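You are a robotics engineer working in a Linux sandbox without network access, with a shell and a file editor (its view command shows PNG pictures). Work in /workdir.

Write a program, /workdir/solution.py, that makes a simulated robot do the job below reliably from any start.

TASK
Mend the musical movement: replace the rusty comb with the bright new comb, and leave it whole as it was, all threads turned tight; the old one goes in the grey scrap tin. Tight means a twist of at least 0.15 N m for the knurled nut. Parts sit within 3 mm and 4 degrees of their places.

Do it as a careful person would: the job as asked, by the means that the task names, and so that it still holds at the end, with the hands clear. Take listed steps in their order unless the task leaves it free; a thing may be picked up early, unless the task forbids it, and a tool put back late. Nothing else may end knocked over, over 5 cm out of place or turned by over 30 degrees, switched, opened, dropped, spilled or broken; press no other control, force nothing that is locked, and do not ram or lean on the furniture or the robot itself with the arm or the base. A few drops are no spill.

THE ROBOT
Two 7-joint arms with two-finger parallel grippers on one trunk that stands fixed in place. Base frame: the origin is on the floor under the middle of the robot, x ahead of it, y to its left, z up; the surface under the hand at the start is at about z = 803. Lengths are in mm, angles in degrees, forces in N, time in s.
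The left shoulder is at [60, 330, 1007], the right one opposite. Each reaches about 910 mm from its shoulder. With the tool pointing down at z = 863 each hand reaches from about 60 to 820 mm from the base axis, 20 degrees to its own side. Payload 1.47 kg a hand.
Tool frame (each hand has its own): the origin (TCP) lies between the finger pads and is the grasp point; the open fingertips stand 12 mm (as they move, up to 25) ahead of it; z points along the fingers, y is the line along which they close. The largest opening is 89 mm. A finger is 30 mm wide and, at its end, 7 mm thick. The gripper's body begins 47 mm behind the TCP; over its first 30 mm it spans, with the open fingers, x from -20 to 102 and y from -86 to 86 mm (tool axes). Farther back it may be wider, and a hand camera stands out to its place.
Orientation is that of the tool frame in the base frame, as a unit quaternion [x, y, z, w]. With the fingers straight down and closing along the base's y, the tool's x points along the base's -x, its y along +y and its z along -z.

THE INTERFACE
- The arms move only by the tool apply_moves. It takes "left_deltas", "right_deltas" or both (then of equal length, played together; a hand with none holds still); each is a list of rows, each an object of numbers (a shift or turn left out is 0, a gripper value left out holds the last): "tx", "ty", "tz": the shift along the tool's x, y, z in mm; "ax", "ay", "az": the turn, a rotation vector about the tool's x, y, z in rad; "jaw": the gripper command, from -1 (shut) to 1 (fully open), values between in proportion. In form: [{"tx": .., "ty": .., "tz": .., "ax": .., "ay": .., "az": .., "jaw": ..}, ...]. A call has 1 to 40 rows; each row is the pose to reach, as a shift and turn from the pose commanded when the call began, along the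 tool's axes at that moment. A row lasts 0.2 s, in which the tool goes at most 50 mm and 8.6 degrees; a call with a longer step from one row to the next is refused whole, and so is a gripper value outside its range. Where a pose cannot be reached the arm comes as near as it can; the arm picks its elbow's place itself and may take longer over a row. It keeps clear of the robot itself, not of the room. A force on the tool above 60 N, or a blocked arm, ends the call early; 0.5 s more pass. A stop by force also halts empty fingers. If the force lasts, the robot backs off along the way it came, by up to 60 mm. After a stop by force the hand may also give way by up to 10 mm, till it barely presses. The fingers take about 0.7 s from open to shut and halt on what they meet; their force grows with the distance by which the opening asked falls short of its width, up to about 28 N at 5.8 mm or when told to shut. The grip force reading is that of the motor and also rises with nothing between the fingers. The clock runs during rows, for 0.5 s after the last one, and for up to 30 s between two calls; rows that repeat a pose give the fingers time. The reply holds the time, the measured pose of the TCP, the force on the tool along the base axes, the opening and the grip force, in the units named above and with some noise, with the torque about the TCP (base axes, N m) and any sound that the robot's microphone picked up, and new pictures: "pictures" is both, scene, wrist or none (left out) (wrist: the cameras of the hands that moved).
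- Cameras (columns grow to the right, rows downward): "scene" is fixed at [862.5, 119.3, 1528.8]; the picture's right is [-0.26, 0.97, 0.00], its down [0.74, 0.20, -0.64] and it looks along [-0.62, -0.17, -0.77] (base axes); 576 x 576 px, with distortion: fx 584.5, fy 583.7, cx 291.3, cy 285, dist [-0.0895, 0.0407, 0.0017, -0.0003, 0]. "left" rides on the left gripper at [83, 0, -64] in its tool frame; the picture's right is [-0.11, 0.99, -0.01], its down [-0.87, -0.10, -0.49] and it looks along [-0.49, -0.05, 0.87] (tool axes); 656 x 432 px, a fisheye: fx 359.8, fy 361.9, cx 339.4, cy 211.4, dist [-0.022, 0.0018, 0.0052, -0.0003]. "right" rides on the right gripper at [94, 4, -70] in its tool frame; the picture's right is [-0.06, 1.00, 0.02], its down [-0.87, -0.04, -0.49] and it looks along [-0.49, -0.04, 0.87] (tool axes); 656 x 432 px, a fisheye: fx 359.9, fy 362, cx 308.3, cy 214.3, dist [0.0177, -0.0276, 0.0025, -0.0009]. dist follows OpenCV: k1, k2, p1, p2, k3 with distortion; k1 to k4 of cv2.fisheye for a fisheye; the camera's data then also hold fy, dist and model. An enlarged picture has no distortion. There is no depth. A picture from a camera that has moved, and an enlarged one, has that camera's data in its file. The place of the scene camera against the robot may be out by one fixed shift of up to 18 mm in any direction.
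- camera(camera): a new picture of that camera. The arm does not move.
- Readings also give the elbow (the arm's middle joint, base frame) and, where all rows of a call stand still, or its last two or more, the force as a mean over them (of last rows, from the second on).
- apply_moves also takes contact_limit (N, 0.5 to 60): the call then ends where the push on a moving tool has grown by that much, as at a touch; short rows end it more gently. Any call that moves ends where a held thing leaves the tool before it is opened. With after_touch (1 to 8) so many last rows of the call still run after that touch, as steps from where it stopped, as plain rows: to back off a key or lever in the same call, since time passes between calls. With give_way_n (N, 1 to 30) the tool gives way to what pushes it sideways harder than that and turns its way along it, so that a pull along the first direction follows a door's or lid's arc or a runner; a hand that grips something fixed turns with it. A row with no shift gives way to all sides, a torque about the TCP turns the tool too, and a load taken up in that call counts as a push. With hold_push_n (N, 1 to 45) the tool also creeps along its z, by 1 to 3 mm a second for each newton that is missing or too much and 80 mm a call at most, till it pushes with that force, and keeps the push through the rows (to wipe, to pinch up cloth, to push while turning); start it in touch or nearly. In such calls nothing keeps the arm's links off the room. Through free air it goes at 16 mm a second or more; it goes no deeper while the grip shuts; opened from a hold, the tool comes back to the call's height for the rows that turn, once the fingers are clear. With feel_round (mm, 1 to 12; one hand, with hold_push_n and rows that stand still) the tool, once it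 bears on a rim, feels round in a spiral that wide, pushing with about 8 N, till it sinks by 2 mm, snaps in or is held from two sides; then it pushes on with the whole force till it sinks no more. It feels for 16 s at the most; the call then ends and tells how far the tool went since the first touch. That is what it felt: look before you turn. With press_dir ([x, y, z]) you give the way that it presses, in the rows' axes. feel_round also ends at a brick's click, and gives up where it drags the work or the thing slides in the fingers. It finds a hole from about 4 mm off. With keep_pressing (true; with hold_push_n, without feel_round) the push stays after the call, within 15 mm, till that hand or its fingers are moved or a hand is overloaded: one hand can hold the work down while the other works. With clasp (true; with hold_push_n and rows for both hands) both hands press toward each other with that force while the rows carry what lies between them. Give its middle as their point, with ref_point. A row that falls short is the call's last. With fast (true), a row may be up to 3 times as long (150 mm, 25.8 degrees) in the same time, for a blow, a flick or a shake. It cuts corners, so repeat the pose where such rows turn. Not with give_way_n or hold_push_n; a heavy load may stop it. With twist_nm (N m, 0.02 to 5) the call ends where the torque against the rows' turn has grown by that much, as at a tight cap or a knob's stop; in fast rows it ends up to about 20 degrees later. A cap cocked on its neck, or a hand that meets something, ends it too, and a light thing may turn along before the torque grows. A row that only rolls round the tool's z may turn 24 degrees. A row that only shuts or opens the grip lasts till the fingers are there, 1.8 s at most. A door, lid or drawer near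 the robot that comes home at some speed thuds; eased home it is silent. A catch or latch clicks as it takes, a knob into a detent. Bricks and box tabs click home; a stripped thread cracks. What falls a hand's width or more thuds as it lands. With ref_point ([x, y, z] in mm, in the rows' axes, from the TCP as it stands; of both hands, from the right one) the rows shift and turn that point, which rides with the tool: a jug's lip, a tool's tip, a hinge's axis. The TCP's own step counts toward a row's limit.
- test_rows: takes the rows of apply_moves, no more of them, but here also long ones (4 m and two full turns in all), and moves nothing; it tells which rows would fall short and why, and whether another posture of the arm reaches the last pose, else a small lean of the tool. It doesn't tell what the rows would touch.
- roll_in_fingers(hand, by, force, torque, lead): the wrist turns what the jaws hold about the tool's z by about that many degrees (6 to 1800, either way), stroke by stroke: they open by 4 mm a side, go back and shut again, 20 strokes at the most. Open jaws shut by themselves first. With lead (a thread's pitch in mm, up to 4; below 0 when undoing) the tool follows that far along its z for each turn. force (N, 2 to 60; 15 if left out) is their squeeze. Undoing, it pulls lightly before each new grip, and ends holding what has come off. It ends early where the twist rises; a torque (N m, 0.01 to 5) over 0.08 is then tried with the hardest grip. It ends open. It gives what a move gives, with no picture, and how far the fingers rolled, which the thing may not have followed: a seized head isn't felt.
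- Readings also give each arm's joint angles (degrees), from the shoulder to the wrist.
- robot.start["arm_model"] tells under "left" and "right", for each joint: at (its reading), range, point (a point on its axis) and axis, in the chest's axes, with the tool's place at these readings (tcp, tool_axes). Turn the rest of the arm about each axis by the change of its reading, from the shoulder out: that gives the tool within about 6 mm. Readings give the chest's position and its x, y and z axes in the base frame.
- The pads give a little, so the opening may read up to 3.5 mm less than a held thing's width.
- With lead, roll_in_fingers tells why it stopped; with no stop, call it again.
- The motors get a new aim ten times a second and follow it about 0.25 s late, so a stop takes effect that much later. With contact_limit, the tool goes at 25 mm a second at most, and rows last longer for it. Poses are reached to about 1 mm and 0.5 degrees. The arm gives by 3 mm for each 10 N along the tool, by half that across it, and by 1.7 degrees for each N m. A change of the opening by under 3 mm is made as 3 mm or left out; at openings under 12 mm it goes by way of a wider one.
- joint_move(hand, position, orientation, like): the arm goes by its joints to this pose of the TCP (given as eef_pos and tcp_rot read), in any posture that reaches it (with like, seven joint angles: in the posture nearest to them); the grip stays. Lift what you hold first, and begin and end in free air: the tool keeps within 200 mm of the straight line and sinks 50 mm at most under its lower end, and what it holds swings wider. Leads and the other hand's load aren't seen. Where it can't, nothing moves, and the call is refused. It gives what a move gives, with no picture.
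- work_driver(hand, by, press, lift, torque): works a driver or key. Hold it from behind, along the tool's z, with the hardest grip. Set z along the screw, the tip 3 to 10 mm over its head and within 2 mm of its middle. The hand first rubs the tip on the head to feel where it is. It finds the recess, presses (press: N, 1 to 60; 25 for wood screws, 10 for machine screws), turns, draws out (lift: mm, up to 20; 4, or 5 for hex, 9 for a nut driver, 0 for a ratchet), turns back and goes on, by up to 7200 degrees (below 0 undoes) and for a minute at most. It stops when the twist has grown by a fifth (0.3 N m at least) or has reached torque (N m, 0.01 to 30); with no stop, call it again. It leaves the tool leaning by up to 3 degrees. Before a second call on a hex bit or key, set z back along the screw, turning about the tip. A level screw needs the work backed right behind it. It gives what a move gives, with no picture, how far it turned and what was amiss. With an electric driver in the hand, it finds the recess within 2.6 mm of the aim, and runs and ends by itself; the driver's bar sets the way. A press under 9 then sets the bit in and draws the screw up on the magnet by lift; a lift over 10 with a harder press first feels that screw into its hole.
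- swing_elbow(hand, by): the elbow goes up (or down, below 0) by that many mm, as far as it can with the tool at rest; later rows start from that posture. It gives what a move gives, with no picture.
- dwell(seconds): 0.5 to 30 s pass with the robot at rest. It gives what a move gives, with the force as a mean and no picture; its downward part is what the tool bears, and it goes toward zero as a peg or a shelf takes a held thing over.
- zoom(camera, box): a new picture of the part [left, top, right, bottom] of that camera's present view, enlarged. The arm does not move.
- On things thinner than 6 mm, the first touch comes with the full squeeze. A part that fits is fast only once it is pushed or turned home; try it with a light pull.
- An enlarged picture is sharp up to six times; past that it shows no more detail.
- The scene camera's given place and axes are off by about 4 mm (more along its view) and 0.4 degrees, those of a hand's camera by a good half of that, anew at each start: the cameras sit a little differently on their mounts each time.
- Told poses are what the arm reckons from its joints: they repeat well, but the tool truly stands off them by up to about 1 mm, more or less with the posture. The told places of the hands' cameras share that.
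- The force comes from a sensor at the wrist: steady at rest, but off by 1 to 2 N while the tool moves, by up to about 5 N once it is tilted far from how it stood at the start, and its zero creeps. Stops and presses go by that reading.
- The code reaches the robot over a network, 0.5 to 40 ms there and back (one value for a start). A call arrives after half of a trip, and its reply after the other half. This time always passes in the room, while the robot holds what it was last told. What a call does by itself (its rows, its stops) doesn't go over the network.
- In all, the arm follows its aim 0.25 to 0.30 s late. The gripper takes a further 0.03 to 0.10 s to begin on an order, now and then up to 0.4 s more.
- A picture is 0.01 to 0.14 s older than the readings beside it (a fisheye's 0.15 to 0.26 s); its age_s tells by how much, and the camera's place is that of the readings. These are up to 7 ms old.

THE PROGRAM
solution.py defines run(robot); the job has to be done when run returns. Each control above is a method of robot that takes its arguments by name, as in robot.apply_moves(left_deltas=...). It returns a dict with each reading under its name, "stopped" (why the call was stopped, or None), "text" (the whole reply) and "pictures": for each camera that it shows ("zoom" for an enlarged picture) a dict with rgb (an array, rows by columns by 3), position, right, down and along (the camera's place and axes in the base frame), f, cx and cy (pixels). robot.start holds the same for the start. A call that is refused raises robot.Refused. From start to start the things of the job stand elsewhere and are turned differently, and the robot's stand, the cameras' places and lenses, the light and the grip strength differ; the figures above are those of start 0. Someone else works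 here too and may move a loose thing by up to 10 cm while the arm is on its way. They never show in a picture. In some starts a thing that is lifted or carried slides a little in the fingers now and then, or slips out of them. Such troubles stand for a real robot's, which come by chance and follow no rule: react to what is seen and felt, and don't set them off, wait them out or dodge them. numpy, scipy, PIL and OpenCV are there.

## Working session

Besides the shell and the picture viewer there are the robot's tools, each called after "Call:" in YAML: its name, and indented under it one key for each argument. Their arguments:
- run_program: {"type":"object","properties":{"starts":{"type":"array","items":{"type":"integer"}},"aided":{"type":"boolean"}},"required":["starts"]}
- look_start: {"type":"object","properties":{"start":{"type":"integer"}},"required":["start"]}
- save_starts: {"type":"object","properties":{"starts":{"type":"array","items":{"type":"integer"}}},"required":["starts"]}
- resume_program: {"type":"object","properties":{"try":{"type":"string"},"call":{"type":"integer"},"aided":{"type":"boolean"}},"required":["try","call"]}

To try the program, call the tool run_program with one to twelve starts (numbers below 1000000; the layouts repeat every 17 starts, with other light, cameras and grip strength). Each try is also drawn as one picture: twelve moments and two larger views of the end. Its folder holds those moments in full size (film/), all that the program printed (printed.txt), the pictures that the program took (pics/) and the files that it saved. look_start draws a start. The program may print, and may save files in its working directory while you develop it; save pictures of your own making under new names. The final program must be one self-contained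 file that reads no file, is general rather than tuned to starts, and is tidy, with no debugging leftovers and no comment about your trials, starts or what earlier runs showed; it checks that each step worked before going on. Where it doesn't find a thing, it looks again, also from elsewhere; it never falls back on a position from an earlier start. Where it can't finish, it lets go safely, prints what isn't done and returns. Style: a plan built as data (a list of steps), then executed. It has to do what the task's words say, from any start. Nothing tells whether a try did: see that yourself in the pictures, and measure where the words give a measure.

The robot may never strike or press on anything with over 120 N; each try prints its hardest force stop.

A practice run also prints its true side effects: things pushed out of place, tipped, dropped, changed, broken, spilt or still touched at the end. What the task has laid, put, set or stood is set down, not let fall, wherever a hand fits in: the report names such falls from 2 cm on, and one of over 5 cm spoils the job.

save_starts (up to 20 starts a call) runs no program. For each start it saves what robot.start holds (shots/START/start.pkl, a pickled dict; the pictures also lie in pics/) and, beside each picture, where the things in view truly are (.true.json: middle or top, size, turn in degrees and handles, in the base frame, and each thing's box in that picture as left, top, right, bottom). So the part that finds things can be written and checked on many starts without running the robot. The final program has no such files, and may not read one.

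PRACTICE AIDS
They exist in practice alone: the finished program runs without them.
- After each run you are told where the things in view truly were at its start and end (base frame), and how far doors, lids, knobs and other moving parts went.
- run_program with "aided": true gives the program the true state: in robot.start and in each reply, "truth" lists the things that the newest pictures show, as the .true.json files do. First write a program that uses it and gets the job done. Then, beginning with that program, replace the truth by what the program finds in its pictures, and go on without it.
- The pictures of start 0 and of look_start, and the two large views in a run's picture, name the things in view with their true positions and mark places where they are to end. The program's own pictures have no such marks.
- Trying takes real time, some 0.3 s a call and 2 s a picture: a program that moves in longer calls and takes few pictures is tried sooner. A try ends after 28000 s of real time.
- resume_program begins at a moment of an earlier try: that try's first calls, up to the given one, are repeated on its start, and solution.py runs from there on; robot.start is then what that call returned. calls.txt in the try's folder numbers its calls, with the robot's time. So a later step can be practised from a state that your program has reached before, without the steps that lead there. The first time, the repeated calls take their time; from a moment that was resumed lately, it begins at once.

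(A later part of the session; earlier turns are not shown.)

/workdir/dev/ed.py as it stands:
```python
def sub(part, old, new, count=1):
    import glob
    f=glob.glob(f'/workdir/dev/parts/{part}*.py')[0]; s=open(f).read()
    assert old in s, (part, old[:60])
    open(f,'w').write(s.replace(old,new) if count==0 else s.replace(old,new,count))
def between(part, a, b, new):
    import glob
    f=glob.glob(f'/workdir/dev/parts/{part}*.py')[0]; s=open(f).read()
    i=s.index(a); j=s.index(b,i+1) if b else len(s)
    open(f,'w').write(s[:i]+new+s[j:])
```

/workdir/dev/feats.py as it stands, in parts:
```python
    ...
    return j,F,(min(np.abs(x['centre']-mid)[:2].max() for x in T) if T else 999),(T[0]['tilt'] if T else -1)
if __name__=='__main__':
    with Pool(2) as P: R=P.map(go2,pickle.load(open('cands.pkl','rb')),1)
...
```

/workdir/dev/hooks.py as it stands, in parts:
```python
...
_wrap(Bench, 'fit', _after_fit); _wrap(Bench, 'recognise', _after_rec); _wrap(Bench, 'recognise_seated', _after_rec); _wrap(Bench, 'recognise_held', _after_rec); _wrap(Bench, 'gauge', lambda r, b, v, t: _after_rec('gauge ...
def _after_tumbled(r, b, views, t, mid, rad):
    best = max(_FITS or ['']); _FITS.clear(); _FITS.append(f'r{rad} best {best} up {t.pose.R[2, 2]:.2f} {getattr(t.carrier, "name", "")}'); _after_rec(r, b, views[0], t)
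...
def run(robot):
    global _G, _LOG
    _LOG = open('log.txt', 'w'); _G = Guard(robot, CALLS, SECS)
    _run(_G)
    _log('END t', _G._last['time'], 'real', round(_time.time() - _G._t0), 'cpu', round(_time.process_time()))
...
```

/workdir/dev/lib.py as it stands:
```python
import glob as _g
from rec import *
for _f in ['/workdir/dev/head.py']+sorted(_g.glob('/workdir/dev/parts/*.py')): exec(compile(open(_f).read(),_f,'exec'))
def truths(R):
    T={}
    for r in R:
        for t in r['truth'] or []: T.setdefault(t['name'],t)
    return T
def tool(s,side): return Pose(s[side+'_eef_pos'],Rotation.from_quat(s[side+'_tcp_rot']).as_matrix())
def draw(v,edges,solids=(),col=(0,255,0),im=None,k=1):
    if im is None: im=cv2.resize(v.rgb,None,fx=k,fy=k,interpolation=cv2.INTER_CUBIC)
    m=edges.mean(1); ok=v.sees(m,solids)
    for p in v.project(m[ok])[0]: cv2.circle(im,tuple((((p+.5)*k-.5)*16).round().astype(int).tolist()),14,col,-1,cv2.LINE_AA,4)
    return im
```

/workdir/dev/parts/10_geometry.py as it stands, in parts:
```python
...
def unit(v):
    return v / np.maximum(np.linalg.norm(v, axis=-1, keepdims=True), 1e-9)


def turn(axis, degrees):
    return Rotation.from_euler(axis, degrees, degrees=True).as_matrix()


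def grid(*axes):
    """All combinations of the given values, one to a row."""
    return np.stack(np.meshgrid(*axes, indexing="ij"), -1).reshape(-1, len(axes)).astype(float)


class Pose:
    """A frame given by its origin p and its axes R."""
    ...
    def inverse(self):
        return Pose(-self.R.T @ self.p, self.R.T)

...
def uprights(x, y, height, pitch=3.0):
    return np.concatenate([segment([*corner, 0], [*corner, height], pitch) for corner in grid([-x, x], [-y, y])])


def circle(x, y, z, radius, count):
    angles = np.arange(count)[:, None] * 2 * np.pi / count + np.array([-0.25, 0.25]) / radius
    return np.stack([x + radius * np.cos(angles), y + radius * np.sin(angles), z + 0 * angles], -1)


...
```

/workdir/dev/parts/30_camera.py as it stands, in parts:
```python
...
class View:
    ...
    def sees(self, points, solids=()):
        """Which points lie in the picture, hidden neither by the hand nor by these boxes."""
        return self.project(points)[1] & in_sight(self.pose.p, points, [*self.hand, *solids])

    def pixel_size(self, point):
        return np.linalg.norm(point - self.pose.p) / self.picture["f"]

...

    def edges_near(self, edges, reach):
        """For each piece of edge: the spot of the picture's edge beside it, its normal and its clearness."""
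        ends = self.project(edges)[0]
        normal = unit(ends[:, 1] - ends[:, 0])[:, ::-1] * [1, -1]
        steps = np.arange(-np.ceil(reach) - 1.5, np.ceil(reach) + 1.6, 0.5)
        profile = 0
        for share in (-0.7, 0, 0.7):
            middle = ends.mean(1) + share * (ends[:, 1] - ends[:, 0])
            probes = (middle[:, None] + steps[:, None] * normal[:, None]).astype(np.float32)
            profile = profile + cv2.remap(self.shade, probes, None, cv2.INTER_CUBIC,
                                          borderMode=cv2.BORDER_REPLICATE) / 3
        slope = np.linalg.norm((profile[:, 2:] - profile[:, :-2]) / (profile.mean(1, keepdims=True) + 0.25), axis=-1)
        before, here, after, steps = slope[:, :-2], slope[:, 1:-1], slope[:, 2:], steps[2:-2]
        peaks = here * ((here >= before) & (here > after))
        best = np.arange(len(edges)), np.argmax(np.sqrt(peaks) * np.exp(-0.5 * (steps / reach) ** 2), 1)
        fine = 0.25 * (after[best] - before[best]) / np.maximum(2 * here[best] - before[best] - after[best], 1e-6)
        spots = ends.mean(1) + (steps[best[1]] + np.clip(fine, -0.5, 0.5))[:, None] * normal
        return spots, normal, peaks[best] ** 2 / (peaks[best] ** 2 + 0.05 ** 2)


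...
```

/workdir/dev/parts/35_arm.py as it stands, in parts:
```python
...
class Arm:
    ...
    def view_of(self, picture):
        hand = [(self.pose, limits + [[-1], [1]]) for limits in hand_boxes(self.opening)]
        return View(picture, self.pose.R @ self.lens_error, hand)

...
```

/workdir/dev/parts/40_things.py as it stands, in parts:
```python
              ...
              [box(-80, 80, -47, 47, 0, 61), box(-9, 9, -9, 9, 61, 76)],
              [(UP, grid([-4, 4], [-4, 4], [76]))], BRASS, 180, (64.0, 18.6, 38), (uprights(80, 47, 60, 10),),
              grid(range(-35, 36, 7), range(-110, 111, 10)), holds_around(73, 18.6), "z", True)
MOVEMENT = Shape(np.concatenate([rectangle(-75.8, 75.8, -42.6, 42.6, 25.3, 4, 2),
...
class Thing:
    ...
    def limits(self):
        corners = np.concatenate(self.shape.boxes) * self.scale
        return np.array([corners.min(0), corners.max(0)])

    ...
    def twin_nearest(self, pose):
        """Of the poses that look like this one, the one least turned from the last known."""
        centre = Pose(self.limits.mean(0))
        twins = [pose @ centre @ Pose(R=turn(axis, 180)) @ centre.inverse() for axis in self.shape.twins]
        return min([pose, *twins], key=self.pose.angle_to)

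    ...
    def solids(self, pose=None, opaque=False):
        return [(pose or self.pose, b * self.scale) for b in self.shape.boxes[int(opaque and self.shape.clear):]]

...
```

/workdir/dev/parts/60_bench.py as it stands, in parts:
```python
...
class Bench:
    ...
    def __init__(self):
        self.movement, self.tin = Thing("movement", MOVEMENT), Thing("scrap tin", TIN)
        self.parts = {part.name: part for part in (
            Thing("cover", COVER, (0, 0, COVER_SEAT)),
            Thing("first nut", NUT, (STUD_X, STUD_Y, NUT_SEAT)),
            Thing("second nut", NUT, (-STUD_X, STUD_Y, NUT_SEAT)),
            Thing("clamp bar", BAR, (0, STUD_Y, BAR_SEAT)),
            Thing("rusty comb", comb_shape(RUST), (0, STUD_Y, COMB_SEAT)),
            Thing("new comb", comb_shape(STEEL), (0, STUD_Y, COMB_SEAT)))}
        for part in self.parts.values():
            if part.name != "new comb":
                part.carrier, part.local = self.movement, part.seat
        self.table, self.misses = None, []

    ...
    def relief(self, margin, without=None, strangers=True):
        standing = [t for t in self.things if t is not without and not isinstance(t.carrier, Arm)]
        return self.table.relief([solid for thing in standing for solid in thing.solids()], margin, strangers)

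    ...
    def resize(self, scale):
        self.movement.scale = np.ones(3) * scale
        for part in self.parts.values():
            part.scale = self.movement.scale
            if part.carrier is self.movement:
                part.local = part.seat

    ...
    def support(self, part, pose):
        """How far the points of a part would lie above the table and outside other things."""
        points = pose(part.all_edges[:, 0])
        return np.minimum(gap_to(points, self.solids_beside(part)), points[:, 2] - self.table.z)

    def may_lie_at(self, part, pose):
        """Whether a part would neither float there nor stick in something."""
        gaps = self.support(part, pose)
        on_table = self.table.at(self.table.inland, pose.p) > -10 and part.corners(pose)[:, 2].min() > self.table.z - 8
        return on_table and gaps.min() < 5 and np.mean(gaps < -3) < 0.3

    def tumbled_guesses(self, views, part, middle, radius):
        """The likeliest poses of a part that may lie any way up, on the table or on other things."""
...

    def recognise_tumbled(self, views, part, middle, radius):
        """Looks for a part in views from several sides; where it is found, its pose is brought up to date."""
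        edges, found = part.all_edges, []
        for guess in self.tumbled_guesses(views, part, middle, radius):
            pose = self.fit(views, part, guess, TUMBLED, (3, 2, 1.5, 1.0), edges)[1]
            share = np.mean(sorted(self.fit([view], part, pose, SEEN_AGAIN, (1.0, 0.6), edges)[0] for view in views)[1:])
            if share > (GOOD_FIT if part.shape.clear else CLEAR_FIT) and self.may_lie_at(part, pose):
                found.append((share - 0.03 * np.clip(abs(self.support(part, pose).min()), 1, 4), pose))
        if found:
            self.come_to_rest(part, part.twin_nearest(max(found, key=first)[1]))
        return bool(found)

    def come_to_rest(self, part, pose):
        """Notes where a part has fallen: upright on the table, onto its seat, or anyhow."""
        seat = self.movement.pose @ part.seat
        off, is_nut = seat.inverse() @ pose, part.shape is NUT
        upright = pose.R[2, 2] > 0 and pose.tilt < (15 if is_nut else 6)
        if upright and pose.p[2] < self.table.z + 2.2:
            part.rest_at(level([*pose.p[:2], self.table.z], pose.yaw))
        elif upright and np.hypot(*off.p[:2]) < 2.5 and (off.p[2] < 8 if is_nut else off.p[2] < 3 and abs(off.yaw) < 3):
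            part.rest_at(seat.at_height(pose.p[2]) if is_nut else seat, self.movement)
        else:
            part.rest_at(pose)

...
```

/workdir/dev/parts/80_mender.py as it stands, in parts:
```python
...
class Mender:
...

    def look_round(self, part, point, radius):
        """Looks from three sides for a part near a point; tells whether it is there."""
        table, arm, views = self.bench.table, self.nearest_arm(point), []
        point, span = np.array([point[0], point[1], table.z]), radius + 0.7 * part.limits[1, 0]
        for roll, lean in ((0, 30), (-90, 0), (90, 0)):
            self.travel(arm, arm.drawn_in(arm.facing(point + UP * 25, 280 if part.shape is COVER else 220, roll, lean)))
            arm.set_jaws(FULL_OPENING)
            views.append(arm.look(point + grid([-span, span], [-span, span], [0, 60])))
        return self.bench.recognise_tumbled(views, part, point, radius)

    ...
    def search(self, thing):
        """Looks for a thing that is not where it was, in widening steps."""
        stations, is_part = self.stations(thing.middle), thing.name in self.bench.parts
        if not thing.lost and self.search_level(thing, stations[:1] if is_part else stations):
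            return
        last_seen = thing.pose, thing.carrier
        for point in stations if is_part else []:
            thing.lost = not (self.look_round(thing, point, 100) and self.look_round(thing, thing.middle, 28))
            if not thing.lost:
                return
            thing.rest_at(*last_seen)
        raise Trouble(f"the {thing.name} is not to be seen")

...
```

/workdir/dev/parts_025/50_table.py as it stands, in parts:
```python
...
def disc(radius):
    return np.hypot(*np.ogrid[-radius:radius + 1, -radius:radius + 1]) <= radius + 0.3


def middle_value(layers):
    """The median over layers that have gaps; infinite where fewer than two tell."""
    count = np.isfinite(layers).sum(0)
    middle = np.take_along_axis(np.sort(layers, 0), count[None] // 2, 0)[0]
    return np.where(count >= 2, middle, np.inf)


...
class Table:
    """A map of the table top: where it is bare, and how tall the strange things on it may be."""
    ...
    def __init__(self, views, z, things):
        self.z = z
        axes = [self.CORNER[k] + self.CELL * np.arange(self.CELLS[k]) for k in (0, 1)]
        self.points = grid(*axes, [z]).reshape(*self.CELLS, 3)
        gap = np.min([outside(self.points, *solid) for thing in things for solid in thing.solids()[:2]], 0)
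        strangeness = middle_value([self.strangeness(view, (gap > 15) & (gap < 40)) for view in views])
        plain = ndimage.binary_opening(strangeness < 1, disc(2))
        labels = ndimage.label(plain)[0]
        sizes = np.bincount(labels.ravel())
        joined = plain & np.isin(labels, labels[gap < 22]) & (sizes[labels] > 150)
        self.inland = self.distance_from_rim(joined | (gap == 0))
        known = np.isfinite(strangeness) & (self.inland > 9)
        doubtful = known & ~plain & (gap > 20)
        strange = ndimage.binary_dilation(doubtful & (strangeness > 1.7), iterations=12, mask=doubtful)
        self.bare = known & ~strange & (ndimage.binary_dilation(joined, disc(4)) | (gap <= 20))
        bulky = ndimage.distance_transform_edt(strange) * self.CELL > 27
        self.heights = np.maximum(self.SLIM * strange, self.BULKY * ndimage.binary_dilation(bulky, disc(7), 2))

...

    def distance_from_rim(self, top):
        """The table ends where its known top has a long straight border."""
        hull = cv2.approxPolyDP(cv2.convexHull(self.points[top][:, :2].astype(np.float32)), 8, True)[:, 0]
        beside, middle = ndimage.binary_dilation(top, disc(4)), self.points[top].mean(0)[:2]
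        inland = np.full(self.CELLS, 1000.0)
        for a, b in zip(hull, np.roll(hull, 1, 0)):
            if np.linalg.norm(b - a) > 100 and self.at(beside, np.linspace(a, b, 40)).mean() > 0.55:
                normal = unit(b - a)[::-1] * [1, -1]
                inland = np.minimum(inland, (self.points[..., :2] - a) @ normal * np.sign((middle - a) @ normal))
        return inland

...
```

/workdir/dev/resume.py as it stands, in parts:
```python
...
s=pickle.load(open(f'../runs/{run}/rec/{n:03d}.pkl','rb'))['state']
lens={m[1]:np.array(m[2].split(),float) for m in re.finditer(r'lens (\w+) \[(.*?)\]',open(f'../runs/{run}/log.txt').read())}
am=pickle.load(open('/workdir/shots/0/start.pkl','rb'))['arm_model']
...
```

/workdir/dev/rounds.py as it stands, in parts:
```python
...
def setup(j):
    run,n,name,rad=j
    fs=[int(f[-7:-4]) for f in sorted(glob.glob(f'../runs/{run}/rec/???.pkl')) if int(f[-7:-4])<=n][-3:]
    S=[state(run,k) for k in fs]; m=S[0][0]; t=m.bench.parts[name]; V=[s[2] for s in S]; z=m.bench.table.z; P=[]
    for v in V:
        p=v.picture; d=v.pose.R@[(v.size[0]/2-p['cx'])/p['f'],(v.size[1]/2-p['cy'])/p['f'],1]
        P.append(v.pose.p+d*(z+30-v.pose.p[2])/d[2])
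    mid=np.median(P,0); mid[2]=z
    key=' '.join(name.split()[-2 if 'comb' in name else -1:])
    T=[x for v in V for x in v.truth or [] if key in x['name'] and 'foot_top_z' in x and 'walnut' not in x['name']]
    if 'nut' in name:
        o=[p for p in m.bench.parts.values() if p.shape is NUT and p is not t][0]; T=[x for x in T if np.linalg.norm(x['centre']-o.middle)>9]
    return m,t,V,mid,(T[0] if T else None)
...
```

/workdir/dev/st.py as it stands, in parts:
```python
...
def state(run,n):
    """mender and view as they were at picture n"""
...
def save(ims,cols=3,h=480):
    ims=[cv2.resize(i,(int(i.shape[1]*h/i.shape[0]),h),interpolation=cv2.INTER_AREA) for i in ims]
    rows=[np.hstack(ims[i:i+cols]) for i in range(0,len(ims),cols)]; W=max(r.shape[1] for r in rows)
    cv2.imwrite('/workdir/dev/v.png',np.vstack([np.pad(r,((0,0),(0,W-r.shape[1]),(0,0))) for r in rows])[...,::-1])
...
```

View /workdir/dev/v.png

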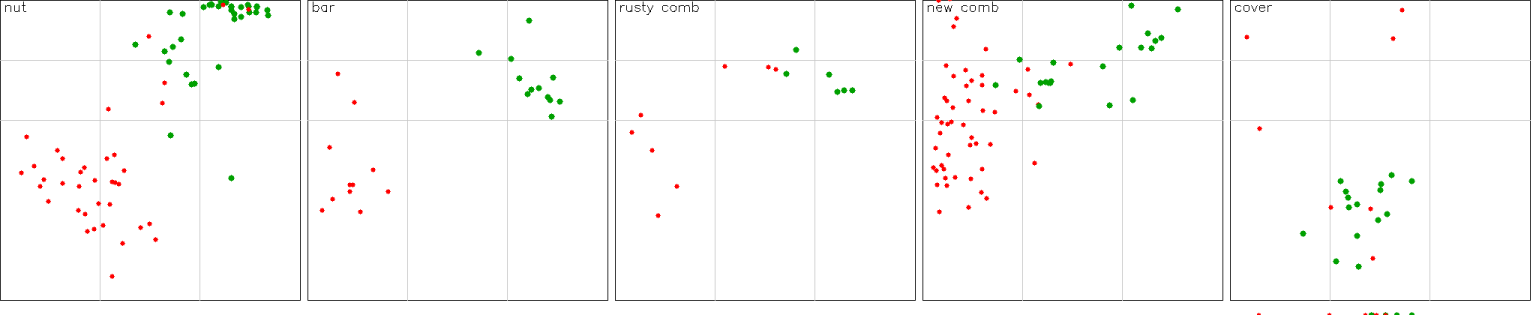

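```bash
cd /workdir/dev; cat > e.py <<'E'
from ed import *
sub('40_things','(uprights(80, 47, 60, 10),)','\n              (uprights(80, 47, 60, 10), circle(0, 0, 75.0, 9.9, 23))')
sub('40_things','(64.0, 18.6, 38), \n','(64.0, 18.6, 38),\n')
sub('30_camera','''    def edges_near(''','''    def plainness(self, points):
        """For each point, how even the picture is around it, from 0 to 1."""
        around = points[:, None] + grid([-0.6, 0.6], [-0.6, 0.6], [0]) @ self.pose.R.T
        colours = np.log(self.colours(around, 0.5 / self.pixel_size(points[0])) + 0.25)
        return 1 / (1 + colours.var(1).sum(-1) / 0.048 ** 2)

    def edges_near(''')
between('60_bench','    def recognise_tumbled','    def come_to_rest','''    def likeness(self, views, part, guess):
        """How much the views look like a part near a guess, and its pose there."""
        edges = part.all_edges
        pose = self.fit(views, part, guess, TUMBLED, (3, 2, 1.5, 1.0), edges)[1]
        if not self.may_lie_at(part, pose):
            return 0, pose
        share = np.mean(sorted(self.fit([view], part, pose, SEEN_AGAIN, (1.0, 0.6), edges)[0] for view in views)[1:])
        if share > GOOD_FIT and not part.shape.clear:
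            points = pose(np.concatenate([points for _, points in part.shape.faces]) * part.scale)
            plain = np.concatenate([view.plainness(points)[view.sees(points, part.solids(pose))] for view in views])
            share -= 0.4 * max(0, 0.6 - np.mean([*plain, 0.5]))
        return share + 0.06 * part.shape.clear - 0.02 * np.clip(abs(self.support(part, pose).min()) - 1, 0, 3), pose

    def recognise_tumbled(self, views, part, middle, radius, least):
        """Looks for a part in views from several sides; where it is found, its pose is brought up to date."""
        centre, guesses = Pose(part.limits.mean(0)), [part.pose, *self.tumbled_guesses(views, part, middle, radius)]
        best = max((self.likeness(views, part, guess) for guess in guesses), key=first)
        guesses = [best[1] @ centre @ Pose(R=turn("x", roll)) @ centre.inverse() for roll in (-18, -9, 9, 18)]
        share, pose = max(best, *(self.likeness(views, part, guess) for guess in guesses), key=first)
        if share > least:
            self.come_to_rest(part, part.twin_nearest(pose))
        return share > least

''')
sub('80_mender','def look_round(self, part, point, radius):','def look_round(self, part, point, radius, least_fit):')
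sub('80_mender','recognise_tumbled(views, part, point, radius)','recognise_tumbled(views, part, point, radius, least_fit)')
sub('80_mender','''            thing.lost = not (self.look_round(thing, point, 100) and self.look_round(thing, thing.middle, 28))
''','''            glimpsed = self.look_round(thing, point, 100, CLEAR_FIT - 0.05)
            thing.lost = not (glimpsed and self.look_round(thing, thing.middle, 28, CLEAR_FIT))
''')
sub('50_table','''        self.inland = self.distance_from_rim(joined | (gap == 0))
''','''        joined &= self.within_long_borders(joined, self.points[gap == 0])
        self.inland = self.distance_from_rim(joined | (gap == 0))
''')
sub('50_table','''    def distance_from_rim(''','''    def within_long_borders(self, top, standing):
        """The side of each long straight border on which the things stand; the floor may look like the table."""
        border = (top & ~ndimage.binary_erosion(top, iterations=2)).astype(np.uint8)
        lines, within = cv2.HoughLines(border, 2, np.pi / 360, 170), np.ones(self.CELLS, bool)
        for offset, angle in [] if lines is None else lines[:12, 0]:
            normal = np.array([np.sin(angle), np.cos(angle)])
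            beyond, things = ((points[..., :2] - self.CORNER) @ normal - offset * self.CELL for points in (self.points, standing))
            side = np.sign(things.mean())
            if (things * side).min() > -10:
                within &= beyond * side > -6
        return within

    def distance_from_rim(''')
E
python3 e.py; sed -i 's/def _after_tumbled(r, b, views, t, mid, rad):/def _after_tumbled(r, b, views, t, mid, rad, least):/; s/best = max(_FITS or \[..\]); _FITS.clear()/best = f"{max(_LIKE):.2f}"; _LIKE.clear(); _FITS.clear()/' hooks.py; echo "_LIKE = []; _wrap(Bench, 'likeness', lambda r, *a: _LIKE.append(r[0]))" >> hooks.py
cat > tables.py <<'E'
from st import *
import re,sys
from multiprocessing import Pool
cv2.setNumThreads(1)
def go(run):
    fs=[int(f[-7:-4]) for f in sorted(glob.glob(f'../runs/{run}/rec/???.pkl'))]
    if len(fs)<11: return None
    lens={m[1]:np.array(m[2].split(),float) for m in re.finditer(r'lens (\w+) \[(.*?)\]',open(f'../runs/{run}/log.txt').read())}
    V=[]
    for n in fs[1:9]:
        m,a,v=state(run,n); a.lens_error=lens[a.side]; V.append(a.view_of(v.picture))
    m,a,v=state(run,fs[9]); b=m.bench
    if not b.table: return None
    old=b.table; T=b.table=Table(V,old.z,(b.movement,b.tin,b.parts['new comb']))
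    im=np.dstack([T.heights*2,T.bare*200,(T.inland>0)*120]).clip(0,255).astype('u1'); im[b.relief(0,strangers=False)>T.z+1]=255; im[old.bare&(T.inland<0)]=90
    im=cv2.resize(im[::-1,::-1],(192,132),interpolation=cv2.INTER_AREA); cv2.putText(im,run[-3:],(2,128),0,.4,(255,255,255)); return im
if __name__=='__main__':
    runs=sorted({f.split('/')[2] for p in sys.argv[1:] for f in glob.glob(f'../runs/{p}*/log.txt')},key=lambda r:int(r.split('start')[1])%17)
    with Pool(2) as P: R=[r for r in P.map(go,runs,1) if r is not None]
    save(R,8,132)
E
time python3 tables.py 018 020 021 026
```

```text
real	0m20.981s
user	0m37.992s
sys	0m1.867s
```

View /workdir/dev/v.png

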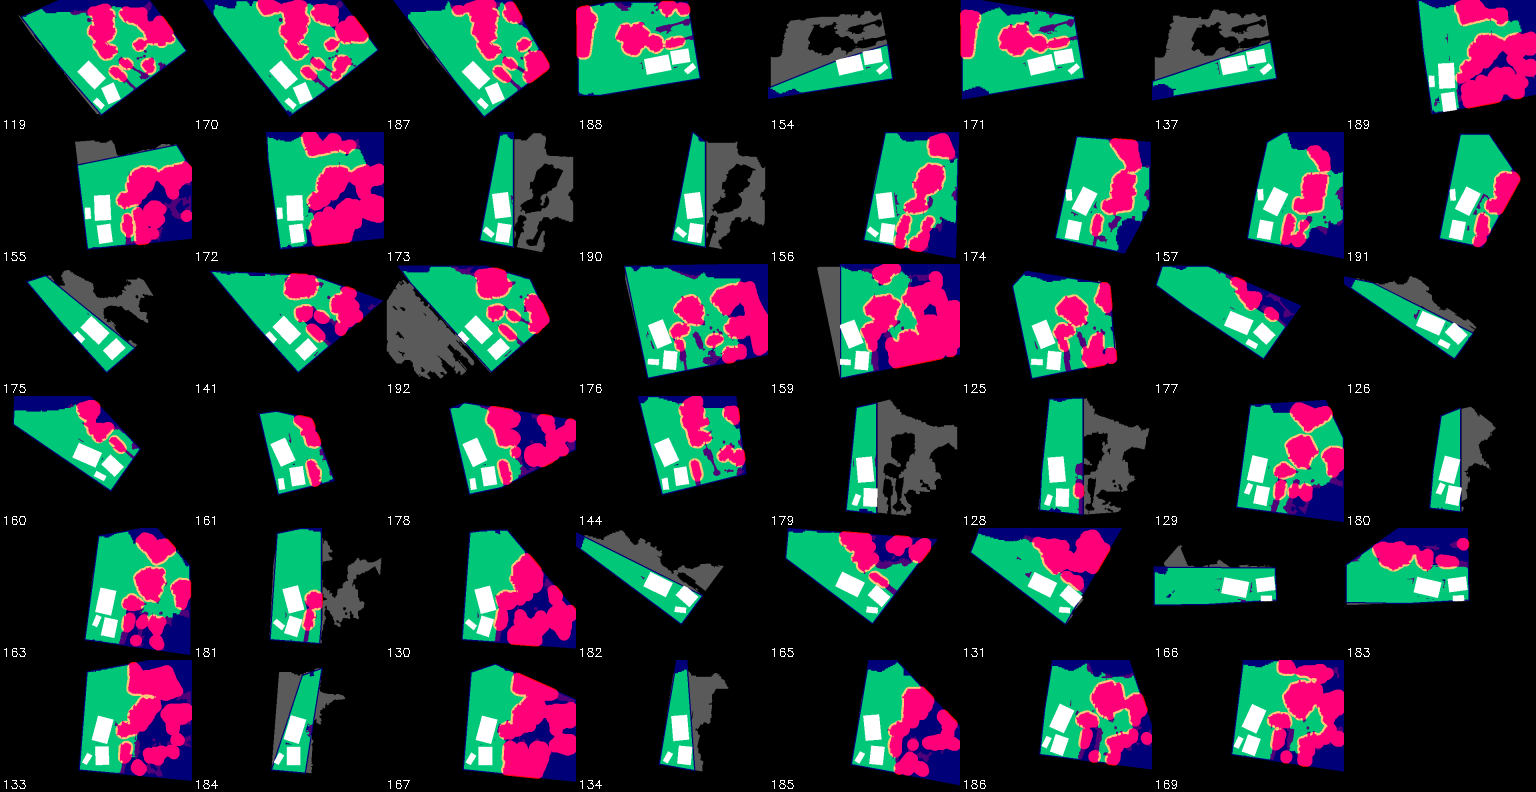

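```bash
cd /workdir/dev; cat > e.py <<'E'
from ed import *
between('50_table','        border = (top','    def distance_from_rim','''        border = (top & ~ndimage.binary_erosion(top, iterations=2)).astype(np.uint8)
        lines = cv2.HoughLinesP(border, 1, np.pi / 360, 70, minLineLength=330 / self.CELL, maxLineGap=4)
        within = np.ones(self.CELLS, bool)
        for a, b in [] if lines is None else self.CORNER + self.CELL * lines.reshape(-1, 2, 2)[..., ::-1]:
            normal = unit(b - a)[::-1] * [1, -1]
            normal *= np.sign((standing.mean(0)[:2] - a) @ normal)
            if ((standing[:, :2] - a) @ normal).min() > -10:
                within &= (self.points[..., :2] - a) @ normal > -3
        return within

''')
E
python3 e.py; python3 tables.py 017 018 020 021 026
```

```text
(no output)
```

View /workdir/dev/v.png

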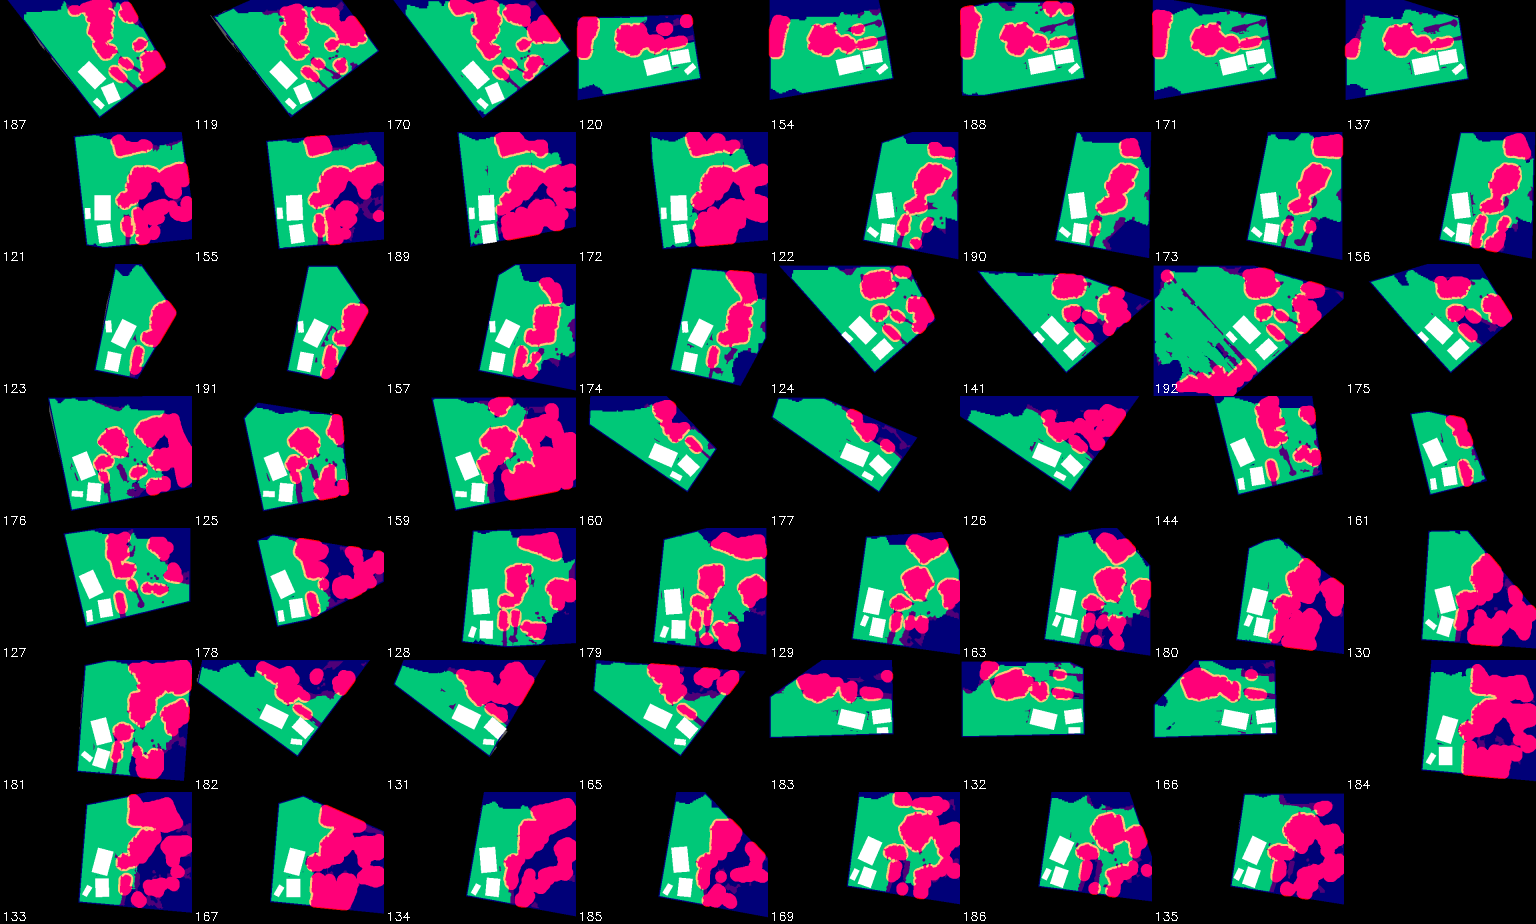

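```bash
cd /workdir/dev; cat > t.py <<'E'
from tables import *
import tables
got=[]; f=Table.strangeness
def g(s,v,b): r=f(s,v,b); got.append((r,v.colours(s.points,1.0))); return r
Table.strangeness=g
go('026_start192')
S=middle_value([r for r,_ in got]); C=np.array([np.where(np.isfinite(r)[...,None],c,np.nan) for r,c in got])
import warnings; warnings.simplefilter('ignore')
M=np.nan_to_num(np.nanmedian(C,0)); 
ims=[(M*130).clip(0,255).astype('u1'),cv2.applyColorMap((np.nan_to_num(S,posinf=3)*128).clip(0,255).astype('u1'),cv2.COLORMAP_JET)[...,::-1],(np.nan_to_num(C[3])*130).clip(0,255).astype('u1')]
save([i[::-1,::-1].copy() for i in ims],3,360)
E
python3 t.py
```

```text
(no output)
```

View /workdir/dev/v.png

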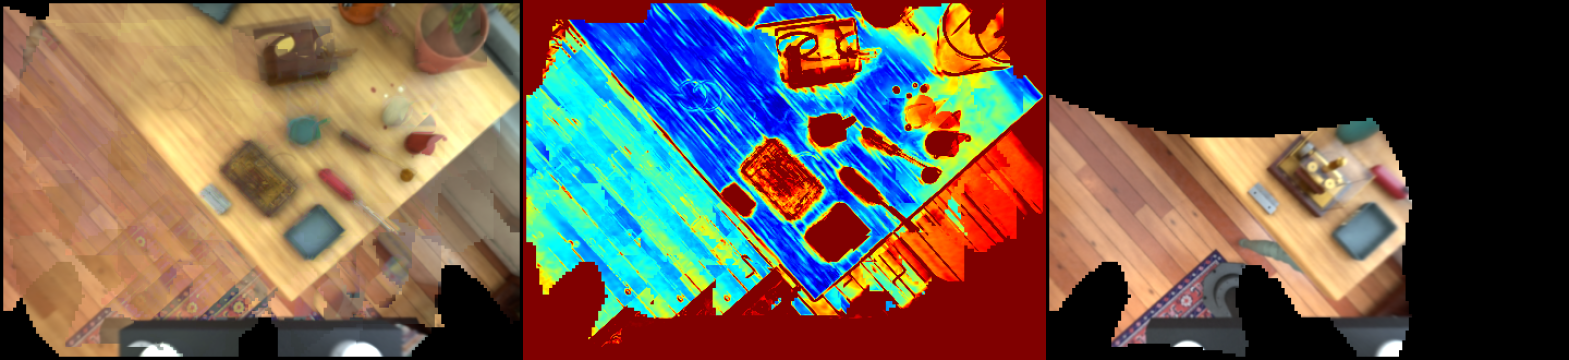

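```bash
cd /workdir/dev; cat > e.py <<'E'
from ed import *
sub('50_table','''        joined &= self.within_long_borders(joined, self.points[gap == 0])
''','''        for limit in (0.5, 0.65):
            joined &= self.within_long_borders(ndimage.binary_opening(strangeness < limit, disc(2)), self.points[gap == 0])
''')
E
python3 e.py; sed -i 's/(192,132)/(128,88)/; s/(2,128),0,.4/(2,85),0,.35/; s/save(R,8,132)/save(R,12,88)/' tables.py; python3 tables.py 017 018 020 021 026
```

```text
(no output)
```

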